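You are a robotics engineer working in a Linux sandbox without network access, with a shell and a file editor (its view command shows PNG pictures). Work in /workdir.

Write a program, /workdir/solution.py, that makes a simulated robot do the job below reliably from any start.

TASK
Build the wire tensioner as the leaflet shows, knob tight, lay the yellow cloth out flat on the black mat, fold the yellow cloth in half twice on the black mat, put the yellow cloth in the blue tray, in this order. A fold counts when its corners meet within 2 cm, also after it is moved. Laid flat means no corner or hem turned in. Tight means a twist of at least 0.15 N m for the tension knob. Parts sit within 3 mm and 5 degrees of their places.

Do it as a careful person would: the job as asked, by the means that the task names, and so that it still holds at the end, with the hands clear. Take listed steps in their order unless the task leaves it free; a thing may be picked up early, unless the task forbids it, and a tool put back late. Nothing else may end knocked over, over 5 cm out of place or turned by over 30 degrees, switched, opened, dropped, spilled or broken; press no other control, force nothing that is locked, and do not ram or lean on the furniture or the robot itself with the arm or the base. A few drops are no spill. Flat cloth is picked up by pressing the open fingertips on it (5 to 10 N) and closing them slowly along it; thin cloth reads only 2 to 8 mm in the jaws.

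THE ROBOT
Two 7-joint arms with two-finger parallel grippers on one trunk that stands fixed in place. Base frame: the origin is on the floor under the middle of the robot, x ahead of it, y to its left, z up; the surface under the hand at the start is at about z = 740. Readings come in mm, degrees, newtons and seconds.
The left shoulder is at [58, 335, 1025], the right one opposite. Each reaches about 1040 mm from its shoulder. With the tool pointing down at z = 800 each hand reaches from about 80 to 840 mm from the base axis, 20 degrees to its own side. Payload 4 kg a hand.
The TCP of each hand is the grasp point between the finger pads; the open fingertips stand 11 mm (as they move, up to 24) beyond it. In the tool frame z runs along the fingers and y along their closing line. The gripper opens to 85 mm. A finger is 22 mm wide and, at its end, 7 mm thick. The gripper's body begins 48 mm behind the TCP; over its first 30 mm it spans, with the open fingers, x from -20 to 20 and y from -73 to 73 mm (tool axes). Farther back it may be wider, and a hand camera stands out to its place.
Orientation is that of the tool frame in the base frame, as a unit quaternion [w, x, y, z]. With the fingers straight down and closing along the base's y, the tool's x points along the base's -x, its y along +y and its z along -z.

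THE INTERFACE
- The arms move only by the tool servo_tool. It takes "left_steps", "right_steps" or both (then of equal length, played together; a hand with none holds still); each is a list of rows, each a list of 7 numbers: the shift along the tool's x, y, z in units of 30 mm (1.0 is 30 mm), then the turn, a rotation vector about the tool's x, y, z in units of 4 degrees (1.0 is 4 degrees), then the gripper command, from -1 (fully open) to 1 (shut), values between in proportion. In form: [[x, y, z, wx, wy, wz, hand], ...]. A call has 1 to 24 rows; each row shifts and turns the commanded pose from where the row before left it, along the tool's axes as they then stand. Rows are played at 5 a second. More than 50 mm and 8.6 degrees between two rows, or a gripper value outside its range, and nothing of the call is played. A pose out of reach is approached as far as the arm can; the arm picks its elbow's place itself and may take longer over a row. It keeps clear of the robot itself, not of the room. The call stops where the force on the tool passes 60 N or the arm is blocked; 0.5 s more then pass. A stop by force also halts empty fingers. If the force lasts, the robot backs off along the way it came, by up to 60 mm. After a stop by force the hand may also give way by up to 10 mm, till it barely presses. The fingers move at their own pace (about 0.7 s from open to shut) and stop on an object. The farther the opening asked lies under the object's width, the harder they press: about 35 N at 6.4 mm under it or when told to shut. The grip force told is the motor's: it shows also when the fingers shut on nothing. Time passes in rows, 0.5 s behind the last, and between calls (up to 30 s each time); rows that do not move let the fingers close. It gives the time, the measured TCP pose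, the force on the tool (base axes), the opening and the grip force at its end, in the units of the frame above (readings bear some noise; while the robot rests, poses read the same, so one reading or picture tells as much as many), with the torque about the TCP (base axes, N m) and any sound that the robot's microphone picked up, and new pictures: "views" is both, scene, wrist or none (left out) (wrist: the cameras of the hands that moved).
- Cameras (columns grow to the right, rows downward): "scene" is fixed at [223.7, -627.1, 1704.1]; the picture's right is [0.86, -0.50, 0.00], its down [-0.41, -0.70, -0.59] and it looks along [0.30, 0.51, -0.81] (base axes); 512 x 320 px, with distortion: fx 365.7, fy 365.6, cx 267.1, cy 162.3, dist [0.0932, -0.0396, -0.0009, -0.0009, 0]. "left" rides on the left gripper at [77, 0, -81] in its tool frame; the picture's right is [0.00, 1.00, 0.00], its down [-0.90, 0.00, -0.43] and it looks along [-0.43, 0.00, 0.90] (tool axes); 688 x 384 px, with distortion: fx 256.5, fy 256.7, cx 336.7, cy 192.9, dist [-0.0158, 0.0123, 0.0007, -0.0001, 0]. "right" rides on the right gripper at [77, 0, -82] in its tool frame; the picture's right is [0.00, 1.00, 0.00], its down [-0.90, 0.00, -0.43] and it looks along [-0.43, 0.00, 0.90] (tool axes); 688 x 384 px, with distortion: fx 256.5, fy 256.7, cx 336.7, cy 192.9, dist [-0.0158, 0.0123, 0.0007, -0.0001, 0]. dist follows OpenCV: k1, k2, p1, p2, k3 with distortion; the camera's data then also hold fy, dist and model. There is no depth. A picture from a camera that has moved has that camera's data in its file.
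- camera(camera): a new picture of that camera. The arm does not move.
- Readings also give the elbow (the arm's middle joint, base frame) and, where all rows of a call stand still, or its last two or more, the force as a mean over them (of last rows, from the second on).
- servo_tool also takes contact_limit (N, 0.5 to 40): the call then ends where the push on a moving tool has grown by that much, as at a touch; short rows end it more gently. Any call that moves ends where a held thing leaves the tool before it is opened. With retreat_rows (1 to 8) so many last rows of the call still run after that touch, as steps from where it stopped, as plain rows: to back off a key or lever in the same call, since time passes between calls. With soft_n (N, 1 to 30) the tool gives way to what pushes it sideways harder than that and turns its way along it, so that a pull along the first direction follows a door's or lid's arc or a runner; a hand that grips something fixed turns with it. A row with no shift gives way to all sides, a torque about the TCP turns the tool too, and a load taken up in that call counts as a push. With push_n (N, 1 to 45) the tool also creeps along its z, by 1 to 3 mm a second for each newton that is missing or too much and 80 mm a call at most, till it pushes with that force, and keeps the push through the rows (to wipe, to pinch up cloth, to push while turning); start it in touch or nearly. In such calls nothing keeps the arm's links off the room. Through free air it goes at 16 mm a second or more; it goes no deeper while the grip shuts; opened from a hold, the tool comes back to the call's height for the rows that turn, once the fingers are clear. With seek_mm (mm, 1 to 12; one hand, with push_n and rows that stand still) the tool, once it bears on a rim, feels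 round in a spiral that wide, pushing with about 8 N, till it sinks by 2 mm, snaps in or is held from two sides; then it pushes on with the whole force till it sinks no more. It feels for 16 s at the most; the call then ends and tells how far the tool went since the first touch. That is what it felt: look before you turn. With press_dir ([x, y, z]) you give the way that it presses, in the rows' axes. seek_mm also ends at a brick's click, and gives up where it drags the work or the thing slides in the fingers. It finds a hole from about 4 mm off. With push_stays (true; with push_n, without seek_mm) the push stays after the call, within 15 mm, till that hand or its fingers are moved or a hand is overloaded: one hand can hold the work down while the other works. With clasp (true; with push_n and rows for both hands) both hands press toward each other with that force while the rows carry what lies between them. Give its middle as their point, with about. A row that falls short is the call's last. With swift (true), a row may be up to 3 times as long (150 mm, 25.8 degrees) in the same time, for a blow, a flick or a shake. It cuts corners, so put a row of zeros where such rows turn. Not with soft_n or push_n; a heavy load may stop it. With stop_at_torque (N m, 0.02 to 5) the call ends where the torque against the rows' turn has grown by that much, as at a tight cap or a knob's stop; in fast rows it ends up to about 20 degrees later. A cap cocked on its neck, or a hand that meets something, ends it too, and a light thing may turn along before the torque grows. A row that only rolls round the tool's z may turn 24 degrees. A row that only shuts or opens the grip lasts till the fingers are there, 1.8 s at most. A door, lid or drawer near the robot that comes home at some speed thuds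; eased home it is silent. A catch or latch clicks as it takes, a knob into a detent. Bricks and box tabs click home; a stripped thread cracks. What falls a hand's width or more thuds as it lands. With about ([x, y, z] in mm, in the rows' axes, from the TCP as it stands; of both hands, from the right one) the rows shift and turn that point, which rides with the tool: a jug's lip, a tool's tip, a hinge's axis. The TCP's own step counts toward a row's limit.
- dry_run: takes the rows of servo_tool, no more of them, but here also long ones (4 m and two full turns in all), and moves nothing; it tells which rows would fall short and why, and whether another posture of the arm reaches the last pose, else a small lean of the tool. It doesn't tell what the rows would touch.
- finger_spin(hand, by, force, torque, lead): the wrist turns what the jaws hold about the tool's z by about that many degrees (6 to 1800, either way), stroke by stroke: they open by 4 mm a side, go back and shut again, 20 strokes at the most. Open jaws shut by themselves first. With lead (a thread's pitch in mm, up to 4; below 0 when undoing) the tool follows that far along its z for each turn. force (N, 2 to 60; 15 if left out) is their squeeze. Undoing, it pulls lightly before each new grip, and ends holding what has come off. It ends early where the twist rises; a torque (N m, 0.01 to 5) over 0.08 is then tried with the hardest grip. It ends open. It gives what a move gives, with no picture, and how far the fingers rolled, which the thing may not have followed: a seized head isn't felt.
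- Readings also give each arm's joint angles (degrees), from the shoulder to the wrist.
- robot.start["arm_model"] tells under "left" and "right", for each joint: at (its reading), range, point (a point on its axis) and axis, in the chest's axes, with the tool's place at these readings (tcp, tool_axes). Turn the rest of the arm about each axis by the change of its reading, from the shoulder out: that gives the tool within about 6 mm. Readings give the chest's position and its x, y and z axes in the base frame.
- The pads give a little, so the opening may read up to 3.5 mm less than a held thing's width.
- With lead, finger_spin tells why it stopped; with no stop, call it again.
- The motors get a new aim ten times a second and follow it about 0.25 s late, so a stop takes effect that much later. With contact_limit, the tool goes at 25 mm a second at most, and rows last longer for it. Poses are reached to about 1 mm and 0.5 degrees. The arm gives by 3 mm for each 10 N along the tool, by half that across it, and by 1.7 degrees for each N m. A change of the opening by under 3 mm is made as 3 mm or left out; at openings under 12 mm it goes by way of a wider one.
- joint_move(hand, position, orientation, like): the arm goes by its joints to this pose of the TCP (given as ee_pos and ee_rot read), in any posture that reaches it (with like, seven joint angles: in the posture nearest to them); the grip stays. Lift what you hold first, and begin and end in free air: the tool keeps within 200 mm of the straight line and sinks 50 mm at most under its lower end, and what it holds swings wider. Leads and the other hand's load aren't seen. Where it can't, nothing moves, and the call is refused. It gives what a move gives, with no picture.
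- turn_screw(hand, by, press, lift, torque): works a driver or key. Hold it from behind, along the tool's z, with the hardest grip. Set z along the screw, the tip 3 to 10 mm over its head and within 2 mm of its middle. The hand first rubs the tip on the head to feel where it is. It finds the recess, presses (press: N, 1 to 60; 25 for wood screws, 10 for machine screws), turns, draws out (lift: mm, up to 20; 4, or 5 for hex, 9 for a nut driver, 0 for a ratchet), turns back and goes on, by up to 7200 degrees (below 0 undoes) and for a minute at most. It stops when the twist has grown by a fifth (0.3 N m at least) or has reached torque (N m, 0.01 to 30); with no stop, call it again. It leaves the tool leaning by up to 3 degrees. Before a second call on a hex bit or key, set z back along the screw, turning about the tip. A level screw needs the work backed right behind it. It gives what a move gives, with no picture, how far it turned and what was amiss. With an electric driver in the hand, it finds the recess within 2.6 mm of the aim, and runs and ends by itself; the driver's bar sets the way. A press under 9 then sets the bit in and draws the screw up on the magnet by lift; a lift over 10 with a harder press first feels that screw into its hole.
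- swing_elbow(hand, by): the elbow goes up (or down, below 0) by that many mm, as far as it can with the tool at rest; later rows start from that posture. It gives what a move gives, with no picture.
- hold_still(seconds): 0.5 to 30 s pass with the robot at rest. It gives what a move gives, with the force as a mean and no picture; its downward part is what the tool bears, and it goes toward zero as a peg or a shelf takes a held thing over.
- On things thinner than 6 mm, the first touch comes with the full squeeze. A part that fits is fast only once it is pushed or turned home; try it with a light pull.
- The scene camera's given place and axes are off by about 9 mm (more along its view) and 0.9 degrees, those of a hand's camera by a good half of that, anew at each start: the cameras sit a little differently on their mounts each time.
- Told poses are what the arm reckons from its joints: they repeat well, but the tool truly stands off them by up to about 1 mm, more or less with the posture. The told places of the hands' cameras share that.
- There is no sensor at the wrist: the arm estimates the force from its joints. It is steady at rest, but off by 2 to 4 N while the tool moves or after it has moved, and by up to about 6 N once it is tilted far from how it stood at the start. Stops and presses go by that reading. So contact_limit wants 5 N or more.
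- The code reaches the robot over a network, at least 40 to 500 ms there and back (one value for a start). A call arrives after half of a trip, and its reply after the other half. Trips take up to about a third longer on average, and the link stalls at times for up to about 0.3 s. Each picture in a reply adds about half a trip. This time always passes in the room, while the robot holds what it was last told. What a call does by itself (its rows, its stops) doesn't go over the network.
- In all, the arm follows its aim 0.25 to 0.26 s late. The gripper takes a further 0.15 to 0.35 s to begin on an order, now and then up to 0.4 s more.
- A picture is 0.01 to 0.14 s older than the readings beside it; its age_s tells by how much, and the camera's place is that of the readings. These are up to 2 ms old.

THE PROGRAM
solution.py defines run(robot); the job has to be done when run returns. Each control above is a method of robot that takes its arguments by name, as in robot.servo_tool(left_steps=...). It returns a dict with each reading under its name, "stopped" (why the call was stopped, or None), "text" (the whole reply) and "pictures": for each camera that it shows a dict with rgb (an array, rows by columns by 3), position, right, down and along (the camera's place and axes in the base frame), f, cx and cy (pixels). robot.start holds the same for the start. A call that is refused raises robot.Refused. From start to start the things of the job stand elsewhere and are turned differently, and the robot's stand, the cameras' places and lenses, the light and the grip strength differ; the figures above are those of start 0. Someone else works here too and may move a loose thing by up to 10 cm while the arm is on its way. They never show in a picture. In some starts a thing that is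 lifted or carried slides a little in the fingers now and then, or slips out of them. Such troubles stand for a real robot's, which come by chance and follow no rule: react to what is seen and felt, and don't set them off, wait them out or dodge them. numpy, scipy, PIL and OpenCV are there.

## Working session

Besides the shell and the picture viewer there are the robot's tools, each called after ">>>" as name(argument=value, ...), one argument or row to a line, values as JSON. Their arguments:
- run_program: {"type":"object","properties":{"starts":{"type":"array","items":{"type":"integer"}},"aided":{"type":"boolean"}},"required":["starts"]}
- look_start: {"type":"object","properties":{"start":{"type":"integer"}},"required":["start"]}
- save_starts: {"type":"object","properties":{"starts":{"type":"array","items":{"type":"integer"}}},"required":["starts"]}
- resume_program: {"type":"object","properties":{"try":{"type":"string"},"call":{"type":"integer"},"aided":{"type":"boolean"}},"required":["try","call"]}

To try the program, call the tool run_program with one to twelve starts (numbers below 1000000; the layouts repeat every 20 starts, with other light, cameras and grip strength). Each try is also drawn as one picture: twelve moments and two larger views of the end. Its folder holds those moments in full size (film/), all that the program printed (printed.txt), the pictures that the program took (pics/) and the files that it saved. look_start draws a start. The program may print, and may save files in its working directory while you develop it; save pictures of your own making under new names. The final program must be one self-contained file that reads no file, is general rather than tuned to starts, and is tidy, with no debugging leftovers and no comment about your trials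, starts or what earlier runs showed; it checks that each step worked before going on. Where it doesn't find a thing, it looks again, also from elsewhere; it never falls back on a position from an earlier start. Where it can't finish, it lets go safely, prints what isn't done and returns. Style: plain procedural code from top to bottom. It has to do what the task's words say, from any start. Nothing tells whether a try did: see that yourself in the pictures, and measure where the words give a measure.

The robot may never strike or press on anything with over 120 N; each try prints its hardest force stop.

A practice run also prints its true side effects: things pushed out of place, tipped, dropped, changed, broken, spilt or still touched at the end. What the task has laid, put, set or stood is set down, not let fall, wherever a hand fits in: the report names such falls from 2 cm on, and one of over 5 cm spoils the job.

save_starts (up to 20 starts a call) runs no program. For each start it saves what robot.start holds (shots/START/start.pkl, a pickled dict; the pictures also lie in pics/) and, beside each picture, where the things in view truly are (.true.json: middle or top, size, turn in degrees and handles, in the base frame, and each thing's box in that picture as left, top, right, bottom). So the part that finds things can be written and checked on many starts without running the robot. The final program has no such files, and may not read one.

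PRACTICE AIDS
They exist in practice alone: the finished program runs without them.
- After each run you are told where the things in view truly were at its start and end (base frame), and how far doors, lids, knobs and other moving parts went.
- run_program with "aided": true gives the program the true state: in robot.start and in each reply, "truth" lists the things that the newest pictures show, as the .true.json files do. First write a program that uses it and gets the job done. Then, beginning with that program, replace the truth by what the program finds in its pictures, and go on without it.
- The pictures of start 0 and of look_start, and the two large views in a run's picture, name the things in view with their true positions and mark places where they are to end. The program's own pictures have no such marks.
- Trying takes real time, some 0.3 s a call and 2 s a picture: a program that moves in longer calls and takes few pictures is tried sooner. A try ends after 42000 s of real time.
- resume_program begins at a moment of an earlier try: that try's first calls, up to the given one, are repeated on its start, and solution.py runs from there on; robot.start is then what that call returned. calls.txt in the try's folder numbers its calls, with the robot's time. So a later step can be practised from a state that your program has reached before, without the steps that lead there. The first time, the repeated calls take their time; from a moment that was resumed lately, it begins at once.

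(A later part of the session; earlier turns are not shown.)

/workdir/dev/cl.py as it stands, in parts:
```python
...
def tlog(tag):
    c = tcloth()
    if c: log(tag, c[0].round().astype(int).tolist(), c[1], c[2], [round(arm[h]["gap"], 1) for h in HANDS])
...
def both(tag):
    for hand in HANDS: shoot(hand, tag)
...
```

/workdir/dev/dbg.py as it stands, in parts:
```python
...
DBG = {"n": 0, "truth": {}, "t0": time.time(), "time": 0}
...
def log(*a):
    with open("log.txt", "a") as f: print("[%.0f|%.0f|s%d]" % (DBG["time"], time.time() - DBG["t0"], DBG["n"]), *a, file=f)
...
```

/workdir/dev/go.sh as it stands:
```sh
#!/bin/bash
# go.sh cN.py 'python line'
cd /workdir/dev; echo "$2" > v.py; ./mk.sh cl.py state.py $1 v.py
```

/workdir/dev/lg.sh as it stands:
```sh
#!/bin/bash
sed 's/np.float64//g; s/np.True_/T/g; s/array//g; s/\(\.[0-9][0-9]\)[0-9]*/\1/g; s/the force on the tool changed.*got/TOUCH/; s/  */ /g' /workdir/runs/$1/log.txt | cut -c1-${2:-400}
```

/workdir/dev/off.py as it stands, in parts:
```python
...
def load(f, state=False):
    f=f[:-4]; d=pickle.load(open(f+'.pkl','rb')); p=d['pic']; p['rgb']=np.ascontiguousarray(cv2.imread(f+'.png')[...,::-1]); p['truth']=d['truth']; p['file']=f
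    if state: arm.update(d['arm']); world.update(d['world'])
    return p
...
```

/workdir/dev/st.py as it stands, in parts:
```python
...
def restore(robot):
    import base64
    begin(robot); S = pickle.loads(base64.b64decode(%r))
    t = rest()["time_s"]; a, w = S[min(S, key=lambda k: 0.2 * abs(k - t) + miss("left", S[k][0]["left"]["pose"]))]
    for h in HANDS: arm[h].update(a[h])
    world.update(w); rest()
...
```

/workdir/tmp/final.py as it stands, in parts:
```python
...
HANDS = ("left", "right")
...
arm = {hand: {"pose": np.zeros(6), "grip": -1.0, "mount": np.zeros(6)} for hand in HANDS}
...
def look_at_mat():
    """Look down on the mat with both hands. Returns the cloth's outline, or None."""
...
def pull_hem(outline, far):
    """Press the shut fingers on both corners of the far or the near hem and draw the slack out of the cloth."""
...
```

```bash
cd /workdir/dev; cat p7_fold.py
```

```text
# ---------------------------------------------------------------- folding the cloth

STRIP_TURN, SHEAR = 10.0, -6.5
FACE_LEAN = 44.0
LAND = (36.5, 35.0)
MEET = 19.0


def slide_off(hands, way):
    """Open the tilted jaws, the lower fingers staying where they are, and draw them back from the cloth."""
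    steps = {}
    for hand in hands:
        upward = float(np.sign(axes_of(arm[hand]["pose"])[:2, 1] @ -way))
        rows = [(upward * 4, 0, 10), (upward * 4, 0, 18), (upward * 4, 0, 26)] + [(0, 0, 26)] * 2 + [(0, -8, 26)] * 8
        steps[hand + "_steps"] = [[0.0, y / 30, z / 30, 0.0, 0.0, 0.0, grip_for(gap)] for y, z, gap in rows]
        arm[hand]["grip"] = grip_for(26)
    note(bot.servo_tool(**steps))


def corners_to_fold(outline):
    """The flat cloth's corners, named as they will lie once its long sides run from right to left."""
    return np.roll(corners_of(outline), int(full_sides(outline)[0] == LONG_SIDE), 0)


def shear_of(corners):
    """How far the far hem lies to the left of the near one."""
    return (corners[1:3].mean(0) - corners[[0, 3]].mean(0)) @ unit(corners[2:].sum(0) - corners[:2].sum(0))


def square_up(outline):
    """Stretch the flat cloth along a diagonal till it has the slight shear with which its layers will meet. Returns its outline.

    Some of the stretch springs back at once, and some when the cloth is lifted."""
    aim = SHEAR - 0.4 * max(shear_of(corners_to_fold(outline)), 0)
    for spring in (3, 8, 11):
        corners = corners_to_fold(outline)
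        excess = shear_of(corners) - aim
        log("shear", round(shear_of(corners), 1), round(spring, 1), round(tshear(), 1), *flatness())
        if -4 < excess < 3:
            break
        ends = sorted(corners[[3, 1]] if excess > 0 else corners[[2, 0]], key=lambda end: -end[1])
        outward = unit(ends[0] - ends[1])
        press_and_draw({hand: end - 20 * SIDE[hand] * outward for hand, end in zip(HANDS, ends)},
                       {hand: min(0.65 * abs(excess) + spring, 22) * SIDE[hand] * outward for hand in HANDS}, 12)
        outline = look_at_mat()
        tlog("VIEW")
        if outline is None:
            break
    else: log("shear", round(shear_of(corners_to_fold(outline)), 1), 0, round(tshear(), 1), *flatness())
    return outline


def first_fold(outline):
    """Pinch up the middles of the short hems and trail the doubled cloth down, its crease toward the robot."""
    corners = corners_to_fold(outline)
    middles = {"left": corners[2:].mean(0), "right": corners[:2].mean(0)}
    across = unit(middles["left"] - middles["right"])
    along = heading(bearing(across) - 90)
    pinches = {hand: dict(pinch_from(middle - 10 * SIDE[hand] * across - PINCH_GAP / 2 * along, along, 0.5),
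                          yaw=90 * SIDE[hand] + bearing(along)) for hand, middle in middles.items()}
    if not pinch_up(pinches):
        return False
    _, half, _, yaws = held_pair()
    way, hanging, (mat_x, mat_y) = heading(180 + STRIP_TURN), SHORT_SIDE / 2 - 17, world["mat"]["middle"]
    right_end = min(max(mat_y - 190, world["foot"]["middle"][1] + 120), mat_y + 185 - LONG_SIDE)
    end = np.array([max(440, mat_x - 140), right_end + LONG_SIDE / 2])
    stations = [pair_poses(end - back * way, half + 4, STRIP_TURN, height, yaws, height < 50, lean_toward(way, -tilt))
                for back, height, tilt in ((hanging + 30, hanging - 12, 12), (65, 45, 25), (30, 16, 25), (0, 5, 25))]
    if not lift_pair(end - (hanging + 100) * way, STRIP_TURN, hanging + 18, 4):
        return False
    tsee("hang")
    if not carry(stations, 22):
        return False
    slide_off(HANDS, way)
    return True


def free_corner(near, outward):
    """Look from outside at the left end of the doubled cloth. Returns its far corner, or None."""
    arm["left"]["grip"] = -1.0
    travel("left", viewing_pose(near + 110 * outward, world["table"] + 270, bearing(outward), 45), over_stud(), step=48, within=15)
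    outline = cloth_in([shoot("left")], near, 150)
    return None if outline is None else outline[np.argmax(outline @ heading(bearing(outward) - 45))]


def slide_to_corner(corner, top, far):
    """Put the left hand's open jaws over the hem that rises from a corner to its top, slide down it and shut them near the corner.

    Returns whether they hold both layers."""
    inward, yaw = heading(bearing(far) - 90), bearing(far) + 180
    foot = with_z(corner, world["mat_z"] + 3)
    hem, fingers = unit(top - foot), unit([*inward, -1 / np.tan(np.radians(FACE_LEAN))])
    closing = unit(np.cross(hem, fingers))
    axes = np.column_stack([np.cross(closing, fingers), closing, fingers])

    def on_hem(gap, depth=28):
        return pose_from(foot + 53 / hem[2] * hem - 12 * closing + (depth - tip_reach(gap)) * fingers, axes, yaw)

    def at_corner(gap):
        return finger_pose(corner - 22 * far + 24 * inward, 8, gap, yaw, lean_toward(inward, FACE_LEAN), -inward)

    arm["left"]["grip"] = grip_for(70)
    if not (go("left", on_hem(70, -65), on_hem(70, -30)) and go("left", on_hem(70), step=8)):
        log("under missed", on_hem(70), arm["left"]["pose"], arm["left"]["joints"])
        return False
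    tlayers("under", "left")
    work_jaws("left", on_hem, [70, 60, 50, 40, 30, 30])
    if not go("left", at_corner(30), step=6):
        log("slide missed", at_corner(30), arm["left"]["pose"], arm["left"]["joints"])
        return False
    tlayers("slid", "left")
    work_jaws("left", at_corner, [30, 20, 10, 0, 0, 0])
    tlayers("shut", "left")
    return 1.55 < arm["left"]["gap"] < 12


def take_corner(free, creased):
    """Raise the crease's left end with the right hand, so that the left hand can take the free corner by its faces.

    Returns whether it holds both layers there. If not, both hands have let go."""
    far = unit(free - creased)
    inward, yaw = heading(bearing(far) - 90), bearing(far) - 90
    spot, shift = creased + 12 * inward + 22 * far, 23 * far + 22 * inward
    raised = tip_pose("right", spot + shift, 105, yaw, lean=lean_toward(far, 22) + lean_toward(inward, -20))
    park("left")
    held = take_folded_edge("right", spot, far, yaw, 44, 2)
    if held and carry([{"right": raised}], 12) and arm["right"]["gap"] > 1.3:
        corner = free_corner(free - 30 * far - 20 * inward, -inward)
        tlayers("raised", None)
        if corner is not None and distance(corner, free) < 80:
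            if slide_to_corner(corner, with_z(creased + shift + 22 * far, world["mat_z"] + 105), far):
                return True
            slide_off(["left"], -inward)
            park("left")
    if held:
        go("right", tip_pose("right", spot - 11 * far, 12, yaw), step=12)
    set_jaws({"right": 44})
    return False


def corner_below(near, far, way):
    """The lower layers' far corner, as the left camera sees it past the fingers that hold the upper ones."""
    yellow, _, places = yellow_in(shoot("left"), near, 50, world["mat_z"] + 2)
    points = places[largest(opened(yellow, 1) & ((places - fingertips("left")) @ way > 15) & (within_rectangle(places, world["mat"]) > -8))]
    log("below", near, len(points) and points[np.argmax(points @ (far + way))])
    return points[np.argmax(points @ (far + way))] if len(points) > 100 else near


def second_fold(outline):
    """Turn the left half of the doubled cloth over onto the right half, corner on corner. Returns whether it got there."""
    corners = corners_of(outline)
    world["bottom corner"] = corners[1]
    if not take_corner(corners[2], corners[3]):
        return False
    corner, far, span = corners[1], unit(corners[1] - corners[0]), distance(*corners[1:3]) - 40
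    way, yaw = heading(bearing(far) - 90), bearing(far) + 180

    def over(back, height, lean):
        return tip_pose("left", corner - LAND[0] * far - (LAND[1] + back) * way, height, yaw, lean=lean_toward(way, lean))

    def both_over(back, height, lean, apart):
        return {"left": over(back, height, lean),
                "right": tip_pose("right", corner - (LAND[0] + apart) * far - (LAND[1] + back - 5) * way, height + 5 + 0.5 * lean,
                                  yaw - 270, lean=lean_toward(way, -20) + lean_toward(far, 9 + 0.3 * lean))}

    arc = ((0.85, 65, 25, 85), (0.68, 88, 15, 85), (0.42, 100, 5, 88), (0.22, 65, 0, 94), (0.08, 28, 0, 104))
    if not carry([both_over(share * span, *rest_of_it) for share, *rest_of_it in arc], 15, ["left"]):
        return False
    corner = corner_below(corner, far, way)
    carry([both_over(0.08 * span, *arc[-1][1:])], 8, ["left"])
    tlayers("both", "right")
    set_jaws({"right": 35})
    go("right", at_height("right", arm["right"]["pose"][2] + 60))
    park("right")
    corner = corner_below(corner, far, way)
    tlayers("over", None)
    landed = over(0, 9, -12)
    if not carry([{"left": over(5, 20, -8)}, {"left": landed}], 10):
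        return False
    place, lean = fingertips("left"), landed[4:]
    world["bottom corner"] = corner_below(corner, far, way) - 3.5 * far - 4 * way
    tlayers("lean", None)
    work_jaws("left", lambda gap: finger_pose(place, 0.2 * gap, gap, yaw, lean, -way), [0, 10, 20, 30, 30])
    tlayers("opened", "left")
    go("left", *(finger_pose(place + on * way, height, 30, yaw, lean, -way) for on, height in ((20, 27), (25, 70))), step=10)
    return True


def is_folded(outline, sides, play):
    """Whether the outline is a rectangle of this depth and width, so that no layer stands out from the others."""
    if outline is None:
        return False
    excess = sides_of(outline) - np.tile(sides, 2)
    log("folded?", excess, round(area_of(outline) / np.prod(sides), 3), round(deepest_dent(outline), 1), corners_show(outline, 9))
    return np.all(np.abs(excess) < np.tile(play, 2)) and 0.86 < area_of(outline) / np.prod(sides) < 1.2


def is_strip(outline):
    return is_folded(outline, (150, 340), (12, 18))


def is_packet(outline):
    return is_folded(outline, (160, 160), (32, 32))


def corner_views(hand, corner, outward):
    """Three close pictures of a corner: one from straight above, and one aslant from outside each of its hems."""
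    middle, side = middle_yaw(hand, corner), heading(bearing(outward) + 90)
    yaw, tall, pictures = middle + wrap(bearing(-outward) - middle), foot_obstacles()[1] + [(world["leaflet"], -35)], []
    arm[hand]["grip"] = 1.0
    for offset in (12 * outward, 95 * outward + 85 * side, 95 * outward - 85 * side):
        spots = [corner + share * offset - CAMERA_OFFSET * outward for share in (1, 0.85, 0.7, 0.5, 0.3, 0)]
        spot = next((xy for xy in spots if room_for_hand(xy, yaw, 0, [], tall) > 12), spots[-1])
        travel(hand, pose_at(spot, world["table"] + 68, yaw), over_stud(), step=48)
        pictures.append(shoot(hand))
    return pictures


def hem_starts(picture, middle):
    """For the pixels round a middle, how clearly a hem runs from each both down to the left and down to the right."""
    shade = np.log(cv2.getRectSubPix(np.float32(picture["rgb"] @ [1, 0.5, 0]), (161, 161), tuple(middle)) + 15)
    dv, du, dvv, duv, duu = (ndimage.gaussian_filter(shade, 0.9, order) for order in ((1, 0), (0, 1), (2, 0), (1, 1), (0, 2)))
    du, dv = (slope - ndimage.median_filter(slope, 15) for slope in (du, dv))
    grain, clearest = np.median(np.abs(duu + dvv)[90:130, 60:100]) + 1e-4, {-1: 0, 1: 0}
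    for side in clearest:
        for slant in range(22, 73, 5):
            v, u = heading(side * slant)
            across = np.hypot(v * du - u * dv, 1.5 * (v * v * duu - 2 * u * v * duv + u * u * dvv))
            line = np.tanh(np.maximum(across - 2 * np.abs(u * du + v * dv) - grain, 0) / (3 * grain))
            ray = cv2.line(np.zeros((51, 51)), *(np.int32(16 * (25 + reach * np.array([u, v]))) for reach in (2, 24)), 1, shift=4)
            clearest[side] = np.maximum(clearest[side], cv2.filter2D(np.float32(line), -1, ray / ray.sum()))
    return np.minimum(*clearest.values())


def tips_seen(hand, corner, outward):
    """Look closely at a corner of the folded cloth. Returns the outermost tips there and, last, the top layer's."""
    centre = with_z(corner - 10 * outward, world["mat_z"])
    points, yellow, clear, rows = centre + np.moveaxis(np.mgrid[-45:45, -45:45, 0:45], 0, -1), True, 0, 0
    for picture in corner_views(hand, corner, outward):
        middle, pixels = project(picture, centre + (0, 0, 10)).round(), project(picture, points)
        red, _, blue = np.moveaxis(sample(blur(np.float32(picture["rgb"]), 0.6), pixels), -1, 0)
        yellow = yellow & (red - blue > 0.3 * (red + blue) + 6)
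        clear = clear + sample(hem_starts(picture, middle), pixels - middle + 80) / 3
        rows = rows + (pixels - middle)[..., 1] / 3
    ranks = [np.where(largest(yellow), points @ [*heading(bearing(outward) + turn), -0.25], -np.inf) for turn in (-30, 0, 30)]
    ranks.append(np.where(ndimage.binary_dilation(yellow, iterations=2) & (clear > 0.65), clear + 0.02 * rows, clear - 9))
    return points.reshape(-1, 3)[[np.argmax(rank) for rank in ranks]]


def spread_of(points):
    return np.linalg.norm(points[:, None] - points, axis=-1).max()


def pat(hand, corner, outward):
    """Brush the shut fingers outward just over a corner's raised tips and press them down."""
    press = fit_hand(hand, {"at": corner - 24 * outward, "line": bearing(outward), "gap": 0}, 0, corner - 90 * outward)
    if press and hover({hand: dict(press, at=corner - 90 * outward)}, 60):
        poses = [tip_pose(hand, corner - back * outward, height, press["yaw"]) for back, height in ((85, 28), (55, 19), (26, 16), (24, 2))]
        go(hand, *poses[:-1], step=8)
        lower(hand, poses[-1], 4, 6)
    else: log("no pat", press)


def settled_tips(hand, outline, which):
    """The tips at one of the folded cloth's corners, after a pat if they stand up, and the directions in which its hems run out."""
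    corners = corners_of(outline)
    outward = outward_at(corners, which)
    park(HANDS[hand == "left"])
    tips = tips_seen(hand, corners[which], outward)
    for _ in range(2):
        if spread_of(tips) > MEET - 3 and np.ptp(tips[:, 2]) > 8:
            tlayers("PAT%d" % spread_of(tips), None)
            pat(hand, tips[1, :2], outward)
            tips = tips_seen(hand, tips[1, :2], outward)
    tlayers("TIPS%d" % spread_of(tips), None)
    return tips, np.array([heading(bearing(outward) + turn) for turn in (45, -45)])


def corners_meet(tips, hems):
    """Whether these tips lie close to each other and to the bottom corner, which the upper layers cover."""
    bottom = with_z(((tips[:, :2] @ hems.T).max(0) - world["covered"]) @ hems, tips[:, 2].min())
    log("MET", apart()["max"], "seen", round(spread_of(tips), 1), "with bottom", round(spread_of(np.vstack([tips, bottom])), 1), "covered", world["covered"], "bottom err", tbottom(bottom, hems))
    return spread_of(np.vstack([tips, bottom])) < MEET


# ---------------------------------------------------------------- putting the cloth in the tray

TRAY_SIDES, TRAY_RIM = np.array([220.0, 240.0]), 25.0
OVERHANG, CREEP = 33.0, 1.5


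def tray_in(picture, centre, half):
    """The blue tray's rim in this picture, or None."""
    rgb, valid, origin = top_view(picture, centre, half, world["table"] + TRAY_RIM, 2.0)
    red, _, blue = np.moveaxis(np.log(blur(rgb, 0.8) + 4), -1, 0)
    wooden = valid & (red - blue > 0.2)
    if not wooden.any():
        return None
    labels, count = ndimage.label(closed(opened(valid & (blue - red > np.median((blue - red)[wooden]) + 0.78), 1), 5))
    for label in range(1, count + 1):
        tray = rectangle_of(labels == label, origin, 2.0)
        if np.abs(np.sort(tray["sides"]) - TRAY_SIDES).max() < 25:
            return tray
    return None


def find_tray():
    """Look over the table for the blue tray, and then at it from straight above. Returns it and that picture."""
    arm["left"]["grip"] = -1.0
    for spot in ((-70, 370), (60, 480), (-140, 500), (60, 280), (0, 600)):
        xy = world["mat"]["middle"] + spot
        for _ in range(3):
            travel("left", viewing_pose(xy + (0, 70), world["table"] + 400, 90, 20), over_stud(), step=48, within=15)
            picture = shoot("left")
            tray = tray_in(picture, xy, 360)
            log("tray", tray)
            if tray is None:
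                break
            if distance(tray["middle"], xy) < 50:
                return tray, picture
            xy = tray["middle"]
    raise Trouble("the blue tray was not found")


def look_down_on(xy):
    """A picture from the left camera, from straight above a place near the table's edge."""
    arm["left"]["grip"] = -1.0
    travel("left", viewing_pose(xy, world["table"] + 280, 60, 15), over_stud(), step=48, within=15)
    return shoot("left")


def find_edge():
    """The spot on the table's near edge, in front of the mat, at which the left hand has room to lean along that edge."""
    mat = world["mat"]
    ahead, left = heading(mat["yaw"]), heading(mat["yaw"] + 90)
    spot = mat["middle"] - mat["sides"][0] / 2 * ahead + min(15, 50 - mat["middle"][1]) * left
    picture = look_down_on(spot - 60 * left)
    places = spot - np.arange(6, 120, 0.5)[:, None, None] * ahead - np.arange(0, 120, 2)[:, None] * left
    red, _, blue = np.median(sample(np.float32(picture["rgb"]), project(picture, with_z(places, world["table"]))), axis=1).T
    beyond = red - blue < 0.6 * np.median((red - blue)[:20])
    log("edge", places[np.argmax(beyond), 0], (red - blue)[:80:6].round())
    if beyond[:20].any() or not beyond.any():
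        raise Trouble("the table's edge was not found")
    edge = places[np.argmax(beyond), 0]
    world["rims"] = np.vstack([world["rims"], edge + np.arange(-300, 300, 5)[:, None] * left])
    return edge


def slide_to_edge(outline, which, edge):
    """Press the fingertips on the folded cloth near one of its corners and slide it till that corner juts out over the table's edge."""
    corners, ahead = corners_of(outline), heading(world["mat"]["yaw"])
    hem = bearing(corners[which] - corners[which - 1])
    axes = np.array([heading(hem), heading(hem - 90)])
    corner = (outline[np.linalg.norm(outline - corners[which], axis=1) < 25] @ axes.T).max(0) @ axes
    turn = wrap(world["mat"]["yaw"] - 95 - hem)
    overhang = OVERHANG + 0.6 * world["covered"][1]
    spot, goal = corner + 81 * heading(hem + 130), edge - overhang * ahead + 81 * heading(hem + turn + 130)
    press = fit_hand("left", {"at": spot, "line": hem, "gap": 50}, turn, goal + 70 * ahead)
    if press and hover({"left": press}, 40):
        lower("left", tip_pose("left", spot, -4, press["yaw"], level=True), 5, 7)
        first = arm["left"]["pose"]
        last = pose_at(goal, first[2], first[3] + turn)
        follow({"left": [first] * 3 + [pose_at(0.2 * spot + 0.8 * goal, *last[2:4]), last]}, 18, push_n=6)
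        DBG["far"] += turn; DBG["holder"] = "left"; tlayers("slid", "left")
    else: log("no slide", press)


def take_overhang(corner, edge):
    """Dip the lower finger beside the table's edge, bring it up under the corner that juts out and shut the jaws on its faces."""
    ahead, left, yaw = heading(world["mat"]["yaw"]), heading(world["mat"]["yaw"] + 90), world["mat"]["yaw"] + 180
    hem = edge - 17.5 * ahead + ((corner - edge) @ left) * left

    def under(depth, height, gap=70):
        return finger_pose(hem + depth * left, height, gap, yaw, lean_toward(left, FACE_LEAN), -left)

    arm["left"]["grip"] = grip_for(70)
    if not travel("left", under(-18, 25), over_stud(), step=48):
        log("no dip", arm["left"]["pose"], arm["left"]["joints"])
        return False
    if lower("left", under(-18, -36), 5, 14) and miss("left", under(-18, -36)) > 12:
        log("dip stopped", arm["left"]["pose"], arm["left"]["force"])
        return False
    tlayers("down", "left")
    go("left", under(24, -36), step=6)
    tlayers("under", "left")
    go("left", under(33, 6), step=5)
    tlayers("up", "left")
    work_jaws("left", lambda gap: under(33, 6, gap), [70, 60, 50, 40, 30, 20, 10, 0, 0, 0])
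    tlayers("shut", "left")
    return arm["left"]["gap"] > 2


def left_behind(edge):
    """Whether the right camera, looking in under the lifted corners, sees a layer still lying at the table's edge."""
    arm["right"]["grip"] = -1.0
    travel("right", viewing_pose(edge + (240, -230), world["table"] + 270, -48, -12), over_stud(), step=48, within=15)
    yellow = yellow_in(shoot("right"), edge + (22, 32), 14, world["mat_z"])[0]
    tlayers("behind%.2f" % yellow.mean(), None)
    park("right")
    return yellow.mean() > 0.4


def lay_in_tray(tray, edge):
    """Let the folded cloth hang from its four corners and trail it down across the tray's floor. Returns whether it got there."""
    start, here, diagonal = fingertips("left"), arm["left"]["pose"], heading(world["mat"]["yaw"] + 40)
    places = [(start + on * diagonal, height) for on, height in ((24, 70), (65, 150), (110, 235))] + [(tray["middle"] + (50, -310), 235)]
    lifting = [{"left": tip_pose("left", xy, height, here[3], lean=here[4:])} for xy, height in places]
    if not carry(lifting[:1], 18) or left_behind(edge) or not carry(lifting[1:], 18):
        return False
    seen = tray_in(shoot("left"), tray["middle"], 300)
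    log("tray again", seen); tlayers("hang", None)
    if seen and distance(seen["middle"] + (0, 7), tray["middle"]) > 16:
        tray = dict(seen, middle=seen["middle"] + (0, 7))
    way, yaw, inward = heading(tray["yaw"] - 126), tray["yaw"] + 195, heading(tray["yaw"] + 105)
    end = tray["middle"] + 67 * heading(tray["yaw"] - 140)
    laying = [tip_pose("left", end - back * way, height, yaw, lean=lean_toward(inward, lean))
              for back, height, lean in ((160, 235, 55), (140, 172, 52), (70, 88, 46), (20, 30, 40), (0, 4, 37))]
    if not carry([{"left": pose} for pose in laying], 20):
        return False
    tlayers("laid", "left")
    work_jaws("left", lambda gap: finger_pose(end, 0, gap, yaw, laying[-1][4:], -inward), [0, 8, 16, 24, 24])
    tlayers("opened", "left")
    go("left", arm["left"]["pose"] + [*(58 * heading(tray["yaw"] - 138)), 3, 0, 0, 0], step=6)
    tlayers("off", "left")
    return True


def put_in_tray(outline):
    """Take the folded cloth by its free corners at the table's edge and lay it in the tray. Returns whether it got there."""
    park("right")
    tray, edge = find_tray()[0], find_edge()
    slide_to_edge(outline, 1, edge)
    for _ in range(3):
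        outline = cloth_in([look_down_on(edge)], edge, 260)
        tlayers("over", None)
        if outline is None or distance(corners_of(outline)[0], edge) > 120:
            break
        corner = corners_of(outline)[0]
        log("corner", corner - edge)
        if ((outline - edge) @ heading(world["mat"]["yaw"])).min() > 0:
            slide_to_edge(outline, 0, edge)
        elif take_overhang(corner, edge):
            return lay_in_tray(tray, edge)
        else:
            slide_off(["left"], heading(world["mat"]["yaw"] - 90))
    return False
```

```bash
cd /workdir/dev; cat st.py; cat c43.py; cat v.py; python3 - <<'E'
import pickle
d=pickle.load(open('/workdir/shots/0/start.pkl','rb'))
for j in d['arm_model']['left']['joints'] if 'joints' in d['arm_model']['left'] else [d['arm_model']['left']]: print(j)
E
ls /workdir/runs/105_start104 | grep -v "^s[0-9]"; cat /workdir/runs/105_start104/printed.txt
```

```text
# st.py RUN sNNN [RUN sNNN ...]: states for resume_program, chosen by the robot's time
import sys,glob,pickle,base64
S={}
for run,s in zip(sys.argv[1::2],sys.argv[2::2]):
    f=glob.glob(f'/workdir/runs/{run}/{s}*.pkl')[0]; d=pickle.load(open(f,'rb'))
    S[d['time']]=(d['arm'],d['world'])
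    L=[l.split() for l in open(f'/workdir/runs/{run}/calls.txt') if l[0].isdigit()]
    print(run,d['time'],[l[:3] for l in L if abs(float(l[1])-d['time'])<0.7])
open('/workdir/dev/state.py','w').write('''
def restore(robot):
    import base64
    begin(robot); S = pickle.loads(base64.b64decode(%r))
    t = rest()["time_s"]; a, w = S[min(S, key=lambda k: 0.2 * abs(k - t) + miss("left", S[k][0]["left"]["pose"]))]
    for h in HANDS: arm[h].update(a[h])
    world.update(w); rest()
'''%base64.b64encode(pickle.dumps(S)))
E = dict(over=45, out=24.5, below=27, gap=60, skew=8, on=22, shut=33)
def table_edge():
    mat = world["mat"]; ahead = heading(mat["yaw"])
    spot = mat["middle"] - mat["sides"][0] / 2 * ahead
    arm["right"]["grip"] = -1.0
    travel("right", viewing_pose(spot, world["table"] + 260, -180, 20), over_stud(), step=48, within=15)
    picture = shoot("right")
    places = spot - np.arange(6, 90, 0.5)[:, None, None] * ahead + np.arange(-60, 60, 2)[:, None] * heading(mat["yaw"] + 90)
    red, _, blue = np.median(sample(picture["rgb"].astype(np.float32), project(picture, with_z(places, world["table"]))), axis=1).T
    warm = red - blue
    end = np.argmax(warm < 0.6 * np.median(warm[:20]))
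    log("edge", places[end].mean(0), warm[::6].round())
    return places[end].mean(0)
def slide_to_edge(outline, edge):
    corners, ahead = corners_of(outline), heading(world["mat"]["yaw"])
    far = bearing(corners[1] - corners[0]); turn = wrap(world["mat"]["yaw"] - 90 - E["skew"] - far)
    at = corners[1] + 81 * heading(far + 130); goal = edge - E["over"] * ahead + 81 * heading(far + turn + 130)
    pinch = fit_hand("right", {"at": at, "line": far, "gap": 50}, turn, goal); log(pinch, turn, goal)
    hover({"right": pinch}, 40)
    lower("right", tip_pose("right", at, -4, pinch["yaw"], level=True), 5, 7); tlayers("pressed", "right")
    p = arm["right"]["pose"]; q = pose_at(goal, p[2], p[3] + turn)
    log(follow({"right": [p] * 3 + [q + (*(50 * ahead), 0, 0, 0, 0), q]}, 18, push_n=6)); DBG["far"] += turn; tlayers("slid", "right")
    go("right", at_height("right", p[2] + 100))
    arm["right"]["grip"] = -1.0
    near = edge - E["over"] * ahead
    travel("right", viewing_pose(near, world["table"] + 260, -180, 20), over_stud(), step=48, within=15)
    outline = cloth_in([shoot("right")], near, 200); tlayers("over", None)
    corner = corners_of(outline)[0]; log("corner", corner, near)
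    park("right")
    return corner
def take_overhang(corner, edge):
    ahead, way, yaw = heading(world["mat"]["yaw"]), heading(world["mat"]["yaw"] + 90), world["mat"]["yaw"] + 180
    hem = edge - E["out"] * ahead + ((corner - edge) @ way) * way; DBG["holder"] = "left"
    def pose(on, height, gap=E["gap"]):
        return finger_pose(hem + on * way, height, gap, yaw, lean_toward(way, FACE_LEAN), -way)
    arm["left"]["grip"] = grip_for(E["gap"])
    log(travel("left", pose(-15, 25), over_stud(), step=48), arm["left"]["joints"])
    log(lower("left", pose(-15, -E["below"]), 5, 12)); tlayers("down", "left")
    go("left", pose(E["on"], -E["below"]), step=6); tlayers("under", "left")
    go("left", pose(E["shut"], 6), step=5); tlayers("up", "left")
    work_jaws("left", lambda gap: pose(E["shut"], 6, gap), [E["gap"], 50, 40, 30, 20, 10, 0, 0, 0]); tlayers("shut", "left")
def lay(tray):
    start, diagonal, here = fingertips("left"), heading(world["mat"]["yaw"] + 40), arm["left"]["pose"]
    way, yaw, inward = heading(tray["yaw"] - 122), tray["yaw"] + 195, heading(tray["yaw"] + 105)
    end = tray["middle"] + 56 * heading(tray["yaw"] - 135)
    lifting = [tip_pose("left", start + on * diagonal, height, here[3], lean=here[4:]) for on, height in ((10, 50), (60, 150), (110, 235))]
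    laying = [tip_pose("left", end - back * way, height, yaw, lean=lean_toward(inward, lean))
              for back, height, lean in ((160, 235, 55), (140, 172, 52), (70, 88, 46), (20, 30, 40), (0, 4, 37))]
    log(carry([{"left": pose} for pose in lifting], 15)); tlayers("hang", "left")
    log(carry([{"left": pose} for pose in laying], 20), arm["left"]["joints"])
    tlayers("laid", "left")
    work_jaws("left", lambda gap: finger_pose(end, 0, gap, yaw, laying[-1][4:], -inward), [0, 8, 16, 24, 24])
    tlayers("opened", "left")
    go("left", arm["left"]["pose"] + [*(60 * heading(tray["yaw"] - 138)), 3, 0, 0, 0], step=6)
    tlayers("off", "left")
def edge_job(outline):
    park("right"); tray, _ = find_tray(); park("left")
    edge = table_edge()
    corner = slide_to_edge(outline, edge)
    take_overhang(corner, edge)
    lay(tray); find_tray(); tlayers("TRAY", None)
V=[(15,18),(15,26),(22,32)]
{'at': [-25.83, 21.42, -48.5, 87.06, 16.18, 78.81, 156.18], 'range': [[-175.0, 175.0], [-126.0, 126.0], [-175.0, 175.0], [2.0, 145.0], [-175.0, 175.0], [-117.0, 117.0], [-175.0, 175.0]], 'point': [[60.0, 330.0, -128.4], [57.7, 334.8, 0.0], [124.0, 374.0, 195.9], [191.0, 401.8, 393.5], [375.9, 313.3, 354.8], [470.8, 271.2, 334.2], [470.8, 271.0, 166.8]], 'axis': [[0.0, 0.0, -1.0], [-0.4356, 0.9001, 0.0], [0.3287, 0.1591, 0.931], [0.3389, 0.9002, -0.2735], [0.8972, -0.3967, -0.1939], [0.4044, 0.9146, -0.0001], [0.0001, -0.0002, -1.0]], 'slides': [False, False, False, False, False, False, False], 'tcp': [470.8, 270.9, 24.7], 'tool_axes': [[-1.0, 0.0005, -0.0001], [0.0005, 1.0, -0.0002], [0.0001, -0.0002, -1.0]]}
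calls.txt
film
film.png
log.txt
pics
printed.txt
solution.py
Not done: fold the cloth twice, put the cloth in the tray (the cloth's corners did not stay together).
```

```bash
cd /workdir/dev; python3 st.py 105_start104 s106 105_start104 s122; cat > c44.py <<'E'
_note2 = note
def note(reply):
    r = _note2(reply)
    if DBG.get("J"): log("J", *[(arm[h]["pose"].round(), arm[h]["joints"].round(), arm[h]["elbow"].round(), arm[h]["force"].round()) for h in HANDS], reply["text"].split("time_s")[0][:300])
    return r
def run(robot):
    restore(robot)
    outline = look_at_mat(); tlog("VIEW")
    DBG["J"] = 1
    pull_hem(outline, False)
    DBG["J"] = 0
    both("after"); tlog("after")
E
./go.sh c44.py 'V=0'
```

```text
105_start104 713.6 [['451', '713.6', 's'], ['452', '713.8', 's'], ['453', '714.1', 's']]
105_start104 801.6 [['492', '801.6', 's'], ['493', '801.8', 's'], ['494', '802.1', 's']]
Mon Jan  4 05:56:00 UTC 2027
```

>>> resume_program(
  try="105_start104",
  call=453,
  aided=true,
)

```text
start 104: the program ran to its end; ended at 727 s after 10 calls; force stops 0; side effects: tn cloth is still touched; picture: runs/106_start104/film.png
truly, at the start (base frame, mm): tensioner foot middle [450.0, -151.0, 793.0], turned -47.0 degrees; pressure disc middle [615.0, -355.0, 744.0], turned 159.0 degrees; felt pad middle [322.0, -369.0, 745.0], turned 55.0 degrees; felt pad middle [251.0, -208.0, 745.0], turned -72.0 degrees; pressure disc middle [372.0, -280.0, 744.0], turned -3.0 degrees; buffer sleeve middle [503.0, -319.0, 751.0], turned 49.0 degrees; thrust collar middle [314.0, -231.0, 744.0], turned -3.0 degrees; tension knob middle [620.0, -211.0, 748.0], turned 51.0 degrees; yellow cloth middle [699.0, 408.0, 760.0], its own corners [[774.0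, 438.0, 781.0], [691.0, 517.0, 745.0], [601.0, 392.0, 776.0], [690.0, 315.0, 745.0]], 25% lying open; black mat top [445.0, 100.0, 742.0], turned -90.0 degrees; tray top [350.0, 457.0, 744.0], turned -91.0 degrees; white tub middle [699.0, 410.0, 760.0], turned -127.0 degrees; blue tray middle [350.0, 457.0, 752.0], turned -91.0 degrees
truly, at the end (base frame, mm): tensioner foot middle [449.0, -150.0, 793.0], turned -47.0 degrees; pressure disc middle [449.0, -151.0, 795.0], turned 162.0 degrees; felt pad middle [449.0, -150.0, 776.0], turned 58.0 degrees; felt pad middle [449.0, -150.0, 786.0], turned -66.0 degrees; pressure disc middle [449.0, -150.0, 767.0], turned -4.0 degrees; buffer sleeve middle [449.0, -151.0, 810.0], turned 57.0 degrees; tension knob middle [449.0, -151.0, 838.0], turned 21.0 degrees; yellow cloth middle [444.0, 107.0, 743.0], its own corners [[270.0, 258.0, 743.0], [271.0, -36.0, 743.0], [605.0, -41.0, 747.0], [607.0, 257.0, 743.0]], 100% lying open; black mat top [445.0, 100.0, 742.0], turned -90.0 degrees; blue tray middle [350.0, 457.0, 752.0], turned -91.0 degrees; white tub middle [699.0, 410.0, 760.0], turned -127.0 degrees
```

```bash
cd /workdir/dev; ./lg.sh 106_start104 700
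```

```text
[718|903|s2] VIEW [[285, 254, 743], [289, -31, 743], [612, -43, 747], [617, 257, 743]] 0.99 753.0 [85.1, 85.1]
[722|905|s2] J (([294., 239., 794., 78., -0., 0.]), ([ 6., 26., -19., 140., 28., 17., 52.]), ([ 242., 316., 1404.]), ([ 1., -1., 1.])) (([299., -17., 794., -77., -0., 0.]), ([ 33., 38., -28., 114., 29., 35., 23.]), ([ 276., -196., 1360.]), ([-2., 0., -1.])) 
[724|908|s2] J (([297., 240., 768., 78., 0., 0.]), ([ 14., 31., -10., 142., 32., 10., 48.]), ([ 269., 286., 1387.]), ([ 1., -1., 2.])) (([300., -16., 768., -77., 0., -0.]), ([ 35., 40., -24., 116., 32., 30., 20.]), ([ 284., -178., 1347.]), ([ 0., -0., 1.])) 
[727|914|s2] J (([282., 243., 768., 78., 0., -0.]), ([ 17., 30., -6., 145., 34., 6., 46.]), ([ 263., 275., 1389.]), ([ 3., -1., 6.])) (([281., -20., 767., -77., 0., -0.]), ([ 38., 39., -23., 119., 33., 28., 17.]), ([ 272., -173., 1352.]), ([2., 2., 5.])) 
[727|914|s2] drawn [([ 2.9, -1.3, 6. ]), ([1.9, 1.5, 4.8])]
[727|916|s4] after [[270, 258, 743], [271, -36, 743], [605, -41, 747], [607, 257, 743]] 1.0 753.0 [0.0, 0.0]
```

```bash
cd /workdir/dev; python3 - <<'E'
import glob,pickle,numpy as np,collections
np.set_printoptions(precision=0,suppress=True,linewidth=200)
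n=0
for f in sorted(glob.glob('/workdir/runs/10[2-5]_*/s*.pkl')):
    d=pickle.load(open(f,'rb'))
    for h in ('left','right'):
        j=d['arm'][h].get('joints')
        if j is not None and (j[3]>138 or abs(j[5])<14):
            n+=1
            if n<50: print(f[14:-4],h,j,d['arm'][h]['pose'])
print(n)
E
grep -h "short" /workdir/runs/10[0-5]_*/log.txt | grep -v "open " | sed 's/array//g; s/  */ /g' | cut -c1-330 | head -20; cat trays.py | head -20; python3 trays.py | head -24
```

```text
102_start53/s003_l_tug left [ -32.   70.  -85.  145.   82.   71. -153.] [279. 271. 767. 223.   0.   0.]
102_start53/s006_l_tug left [ -32.   71.  -86.  145.   82.   72. -153.] [280. 271. 768. 223.   0.   0.]
102_start53/s009_l_tug left [ -32.   70.  -85.  145.   82.   71. -154.] [279. 271. 767. 223.   0.   0.]
104_start89/s087_l_ears_of left [-80.  14. -88. 144. -11.  33.  92.] [235. 226. 896.  90. -20.  -0.]
104_start89/s087_l_ears_of right [-12.   2. -12. 143. -32.  40. 115.] [ 250. -221.  898.  -90.   20.   -0.]
104_start89/s088_r_ears_of left [-80.  14. -88. 144. -11.  33.  92.] [235. 226. 896.  90. -20.  -0.]
104_start89/s088_r_ears_of right [-12.   2. -12. 143. -32.  40. 115.] [ 250. -221.  898.  -90.   20.   -0.]
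104_start89/s094_l_free_corner right [ 42.  32.  -9. 110.  26.  10.  25.] [432.  96. 868. -82.  23. -19.]
104_start89/s095_l_under right [ 42.  32.  -9. 110.  26.  10.  25.] [432.  96. 868. -82.  23. -19.]
104_start89/s096_l_slid right [ 42.  32.  -9. 110.  26.  10.  25.] [432.  96. 868. -82.  23. -19.]
104_start89/s097_l_shut right [ 42.  32.  -9. 110.  26.   9.  25.] [432.  97. 867. -82.  23. -19.]
104_start89/s099_r_both right [-11.  40. -37. 123.  23.  12.  58.] [ 432. -126.  801.  -83.   21.   -6.]
104_start89/s124_l_corner_pinch left [ 12.  -7.  12. 144. -17.  32.  55.] [287. 279. 911. 138. -10. -11.]
104_start89/s143_l_ears_of left [ -6.   4.  -2. 141. -32.  40. 119.] [268. 236. 896.  90. -20.  -0.]
104_start89/s143_l_ears_of right [-32.   5. -28. 140. -28.  40. 117.] [ 268. -243.  898.  -90.   20.   -0.]
104_start89/s144_r_ears_of left [ -6.   4.  -2. 141. -32.  40. 119.] [268. 236. 896.  90. -20.  -0.]
104_start89/s144_r_ears_of right [-32.   5. -28. 140. -28.  40. 117.] [ 268. -243.  898.  -90.   20.   -0.]
104_start89/s150_l_free_corner right [ 29.  34. -21. 110.  29.  11.  33.] [437.  86. 867. -75.  25. -16.]
104_start89/s151_l_under right [ 29.  34. -21. 110.  29.  11.  33.] [437.  86. 866. -75.  25. -16.]
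104_start89/s152_l_slid right [ 29.  34. -21. 110.  29.  11.  33.] [437.  86. 866. -75.  25. -16.]
104_start89/s153_l_shut right [ 29.  34. -21. 110.  29.  11.  33.] [437.  86. 865. -75.  25. -16.]
104_start89/s179_l_corner_views left [-45.  36. -86. 145.  52.  47.  44.] [241. 277. 849.  54.  -0.   1.]
104_start90/s098_l_corner_below right [ 15.  40. -24. 111.   7.  13.  56.] [452.  -1. 802. -85.  21.  -8.]
104_start90/s099_r_both right [ 19.  40. -22. 111.   7.  13.  54.] [443.  16. 801. -85.  20.  -7.]
104_start90/s206_l_corner_below right [ 14.  42. -28. 111.  21.  14.  42.] [448.   8. 801. -85.  21.  -7.]
104_start91/s027_r_take_part right [-31.  40. -54. 141.  70.  33.  88.] [ 307. -296.  782.  -10.    0.   -0.]
104_start91/s093_l_corner_below right [  3.  41. -32. 115.  20.  13.  52.] [452. -51. 802. -84.  21.  -7.]
104_start91/s094_r_both right [  8.  40. -30. 114.  19.  13.  49.] [446. -29. 801. -84.  21.  -7.]
104_start91/s119_l_corner_pinch left [-23.  -3.   3. 142. -21.  34.  68.] [301. 378. 911. 155.  -6. -14.]
104_start91/s121_l_corner_pinch left [-34.  -2.  -7. 140. -21.  34.  68.] [303. 382. 912. 156.  -6. -14.]
104_start91/s123_l_corner_pinch left [-39.  -1. -10. 140. -22.  34.  70.] [310. 390. 911. 156.  -6. -14.]
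104_start91/s144_l_ears_of left [-55.   6. -30. 140. -22.  46. 132.] [250. 317. 897.  90. -20.  -0.]
104_start91/s144_l_ears_of right [-19.   8. -51. 140. -25.  27.  81.] [ 246. -126.  897.  -90.   20.   -0.]
104_start91/s145_r_ears_of left [-55.   6. -30. 140. -22.  46. 132.] [250. 317. 897.  90. -20.  -0.]
104_start91/s145_r_ears_of right [-19.   8. -51. 140. -25.  27.  81.] [ 246. -126.  897.  -90.   20.   -0.]
104_start91/s155_l_ears_of left [-90.  10. -68. 141. -13.  44. 122.] [238. 316. 898.  90. -20.   0.]
104_start91/s155_l_ears_of right [-27.   5. -60. 143. -28.  26.  82.] [ 218. -127.  896.  -90.   20.    0.]
104_start91/s156_r_ears_of left [-90.  10. -68. 141. -13.  44. 122.] [238. 316. 898.  90. -20.   0.]
104_start91/s156_r_ears_of right [-27.   5. -60. 143. -28.  26.  82.] [ 218. -127.  896.  -90.   20.    0.]
104_start92/s106_l_corner_below right [  1.  41. -33. 116.  22.  13.  50.] [448. -58. 802. -83.  21.  -7.]
104_start92/s176_l_corner_below right [  1.  42. -34. 116.  22.  14.  52.] [451. -54. 801. -83.  22.  -6.]
104_start92/s177_r_both right [  6.  41. -31. 115.  21.  13.  50.] [443. -36. 801. -83.  21.  -7.]
104_start92/s201_l_corner_views left [-11.  20.  -3. 144.   2.  16. 124.] [289. 362. 808.  62.  -0.   0.]
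104_start93/s040_r_take_part right [ 18.  35. -28. 138.  59.  18.  22.] [ 271. -158.  764.  -60.    0.    0.]
104_start93/s077_l_ears_of left [-98.  12. -58. 138.  -7.  48. 135.] [213. 382. 896.  90. -20.  -0.]
104_start93/s078_r_ears_of left [-98.  12. -58. 138.  -7.  48. 135.] [213. 382. 896.  90. -20.  -0.]
104_start93/s096_l_ears_of left [-25.   5.   4. 139. -24.  48. 137.] [256. 329. 897.  89. -20.  -0.]
104_start93/s097_r_ears_of left [-25.   5.   4. 139. -24.  48. 137.] [256. 329. 897.  89. -20.  -0.]
104_start93/s144_l_corner_below right [  7.  40. -28. 114.   8.  14.  64.] [455. -41. 801. -83.  21.  -7.]
325
[736|1457|s86] short [(([ 809., 228., 1029., 77., -3., -18.]), ([ 809., 230., 1020., 78., -2., -17.]), ([ 5., 59., -18., 20., 17., 85., 92.])), (([ 807., -98., 1029., -267., 7., -23.]), ([ 807., -96., 1018., -267., 7., -22.]), ([ 20., 56., 13., 28., -12., 74., -101.]))] 
[731|1262|s83] short [(([ 759., 197., 1116., 189., -4., -20.]), ([ 759., 197., 1110., 189., -4., -20.]), ([ -2., 54., -70., 28., 62., 94., -34.])), (([ 756., 29., 1116., -205., 14., -27.]), ([ 757., 32., 1104., -205., 14., -25.]), ([ 24., 54., -20., 18., 18., 80., -55.]))] 
[922|1598|s98] short [(([ 759., 180., 1116., 199., -4., -20.]), ([ 758., 180., 1110., 198., -4., -20.]), ([ 6., 48., -28., 27., 23., 87., -37.])), (([ 756., 46., 1115., -195., 15., -28.]), ([ 757., 47., 1105., -195., 15., -27.]), ([ 26., 52., -11., 24., 10., 74., -45.]))] 
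[906|1744|s125] short [(([ 291., 128., 1113., 193., 0., 0.]), ([ 617., 22., 1081., 139., -3., -6.]), ([ 24., 45., -16., 34., 12., 96., 8.])), (([ 291., 4., 1113., -15., 0., 0.]), ([ 531., -44., 1110., -69., -1., 0.]), ([ 12., 44., -58., 44., 37., 106., 61.]))] 
[946|1833|s127] short [(([ 809., 231., 1029., 277., -2., -18.]), ([ 809., 230., 1018., 276., -3., -17.]), ([ 7., 58., -4., 20., 3., 84., -104.])), (([ 807., -101., 1029., -85., 7., -23.]), ([ 806., -102., 1022., -85., 6., -23.]), ([ 10., 58., -39., 27., 38., 77., 68.]))] 
[981|1979|s125] short [(([700., 140., 772., 38., 0., 0.]), ([ 454., -30., 1192., 94., 0., 0.]), ([ 41., 38., -4., 25., 3., 118., 43.]))] 
[982|1981|s125] short [(([700., 140., 772., 38., 0., 0.]), ([ 452., -30., 1198., 93., 0., -0.]), ([ 41., 37., -5., 25., 4., 118., 44.]))] 
[1112|2237|s133] short [(([ 805., 126., 1115., 185., -8., -27.]), ([ 807., 124., 1104., 185., -8., -26.]), ([ 11., 55., -30., 17., 28., 83., -25.])), (([ 804., -67., 1115., -7., 11., -30.]), ([ 805., -67., 1108., -7., 11., -30.]), ([ 14., 52., -26., 25., 24., 74., 148.]))] 
[781|1369|s95] short [(([323., 168., 795., 46., -17., -18.]), ([335., 158., 800., 46., -12., -12.]), ([ 30., 25., 5., 145., 50., -10., 57.]))] 
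[782|1371|s95] short [(([323., 168., 795., 46., -17., -18.]), ([335., 158., 800., 46., -12., -12.]), ([ 30., 25., 5., 145., 50., -10., 57.]))] 
[783|1374|s95] short [(([323., 168., 795., 46., -17., -18.]), ([335., 158., 800., 46., -12., -12.]), ([ 30., 25., 5., 145., 50., -10., 57.]))] 
[784|1376|s95] short [(([323., 168., 795., 46., -17., -18.]), ([335., 158., 800., 46., -12., -12.]), ([ 30., 25., 5., 145., 50., -10., 57.]))] 
[785|1379|s95] short [(([323., 168., 795., 46., -17., -18.]), ([335., 158., 800., 46., -12., -12.]), ([ 30., 25., 5., 145., 50., -10., 57.]))] 
[898|1576|s108] short [(([313., 180., 795., 43., -18., -17.]), ([326., 165., 803., 44., -12., -11.]), ([ 10., 26., -21., 145., -36., -6., 145.]))] 
[899|1582|s108] short [(([313., 180., 795., 43., -18., -17.]), ([327., 165., 803., 43., -12., -11.]), ([ 8., 26., -22., 145., -39., -6., 149.]))] 
[900|1586|s108] short [(([313., 180., 795., 43., -18., -17.]), ([326., 167., 802., 43., -12., -12.]), ([ 4., 27., -28., 145., -49., -9., 159.]))] 
[902|1589|s108] short [(([313., 180., 795., 43., -18., -17.]), ([327., 166., 802., 43., -12., -12.]), ([ -0., 29., -34., 145., -58., -12., 168.]))] 
[903|1592|s108] short [(([313., 180., 795., 43., -18., -17.]), ([326., 168., 804., 43., -12., -12.]), ([ -4., 30., -39., 145., -65., -14., 175.]))] 
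[998|1746|s118] short [(([ 305., -111., 795., -44., 18., -17.]), ([ 313., -103., 800., -44., 14., -13.]), ([ 51., 26., 15., 145., 41., -14., 56.]))] 
[999|1748|s118] short [(([ 305., -111., 795., -44., 18., -17.]), ([ 312., -103., 800., -44., 14., -14.]), ([ 44., 26., 6., 145., 26., -12., 70.]))] 
exec(open('/workdir/dev/off.py').read())
L={}
for f in sorted(glob.glob('/workdir/runs/0[14][4578]_start*/s[0-9]*.pkl')):
    i=int(f.split('_start')[1].split('/')[0])%20
    if i in L and len(L[i])>=4: continue
    T=pickle.load(open(f,'rb'))['truth']
    for k in ('blue tray','black mat','tensioner foot','white tub'):
        if k in T: L.setdefault(i,{}).setdefault(k,T[k][0])
pickle.dump(L,open('/workdir/dev/layouts.pkl','wb'))
print(L[0])
{'black mat': {'name': 'black mat', 'top': [545.0, 100.0, 742.0], 'size': [440.0, 420.0], 'yaw': -90.0}, 'tensioner foot': {'name': 'tensioner foot', 'centre': [398.0, -181.0, 791.0], 'size': [100.0, 80.0, 103.0], 'yaw': -71.0, 'tilt': 0, 'foot_top_z': [740.0, 843.0]}, 'blue tray': {'name': 'blue tray', 'centre': [470.0, 471.0, 752.0], 'size': [220.0, 240.0, 25.0], 'yaw': -89.0, 'tilt': 0, 'foot_top_z': [740.0, 765.0]}, 'white tub': {'name': 'white tub', 'centre': [809.0, 379.0, 760.0], 'size': [170.0, 150.0, 40.0], 'yaw': -59.0, 'tilt': 0, 'foot_top_z': [740.0, 780.0]}}
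```

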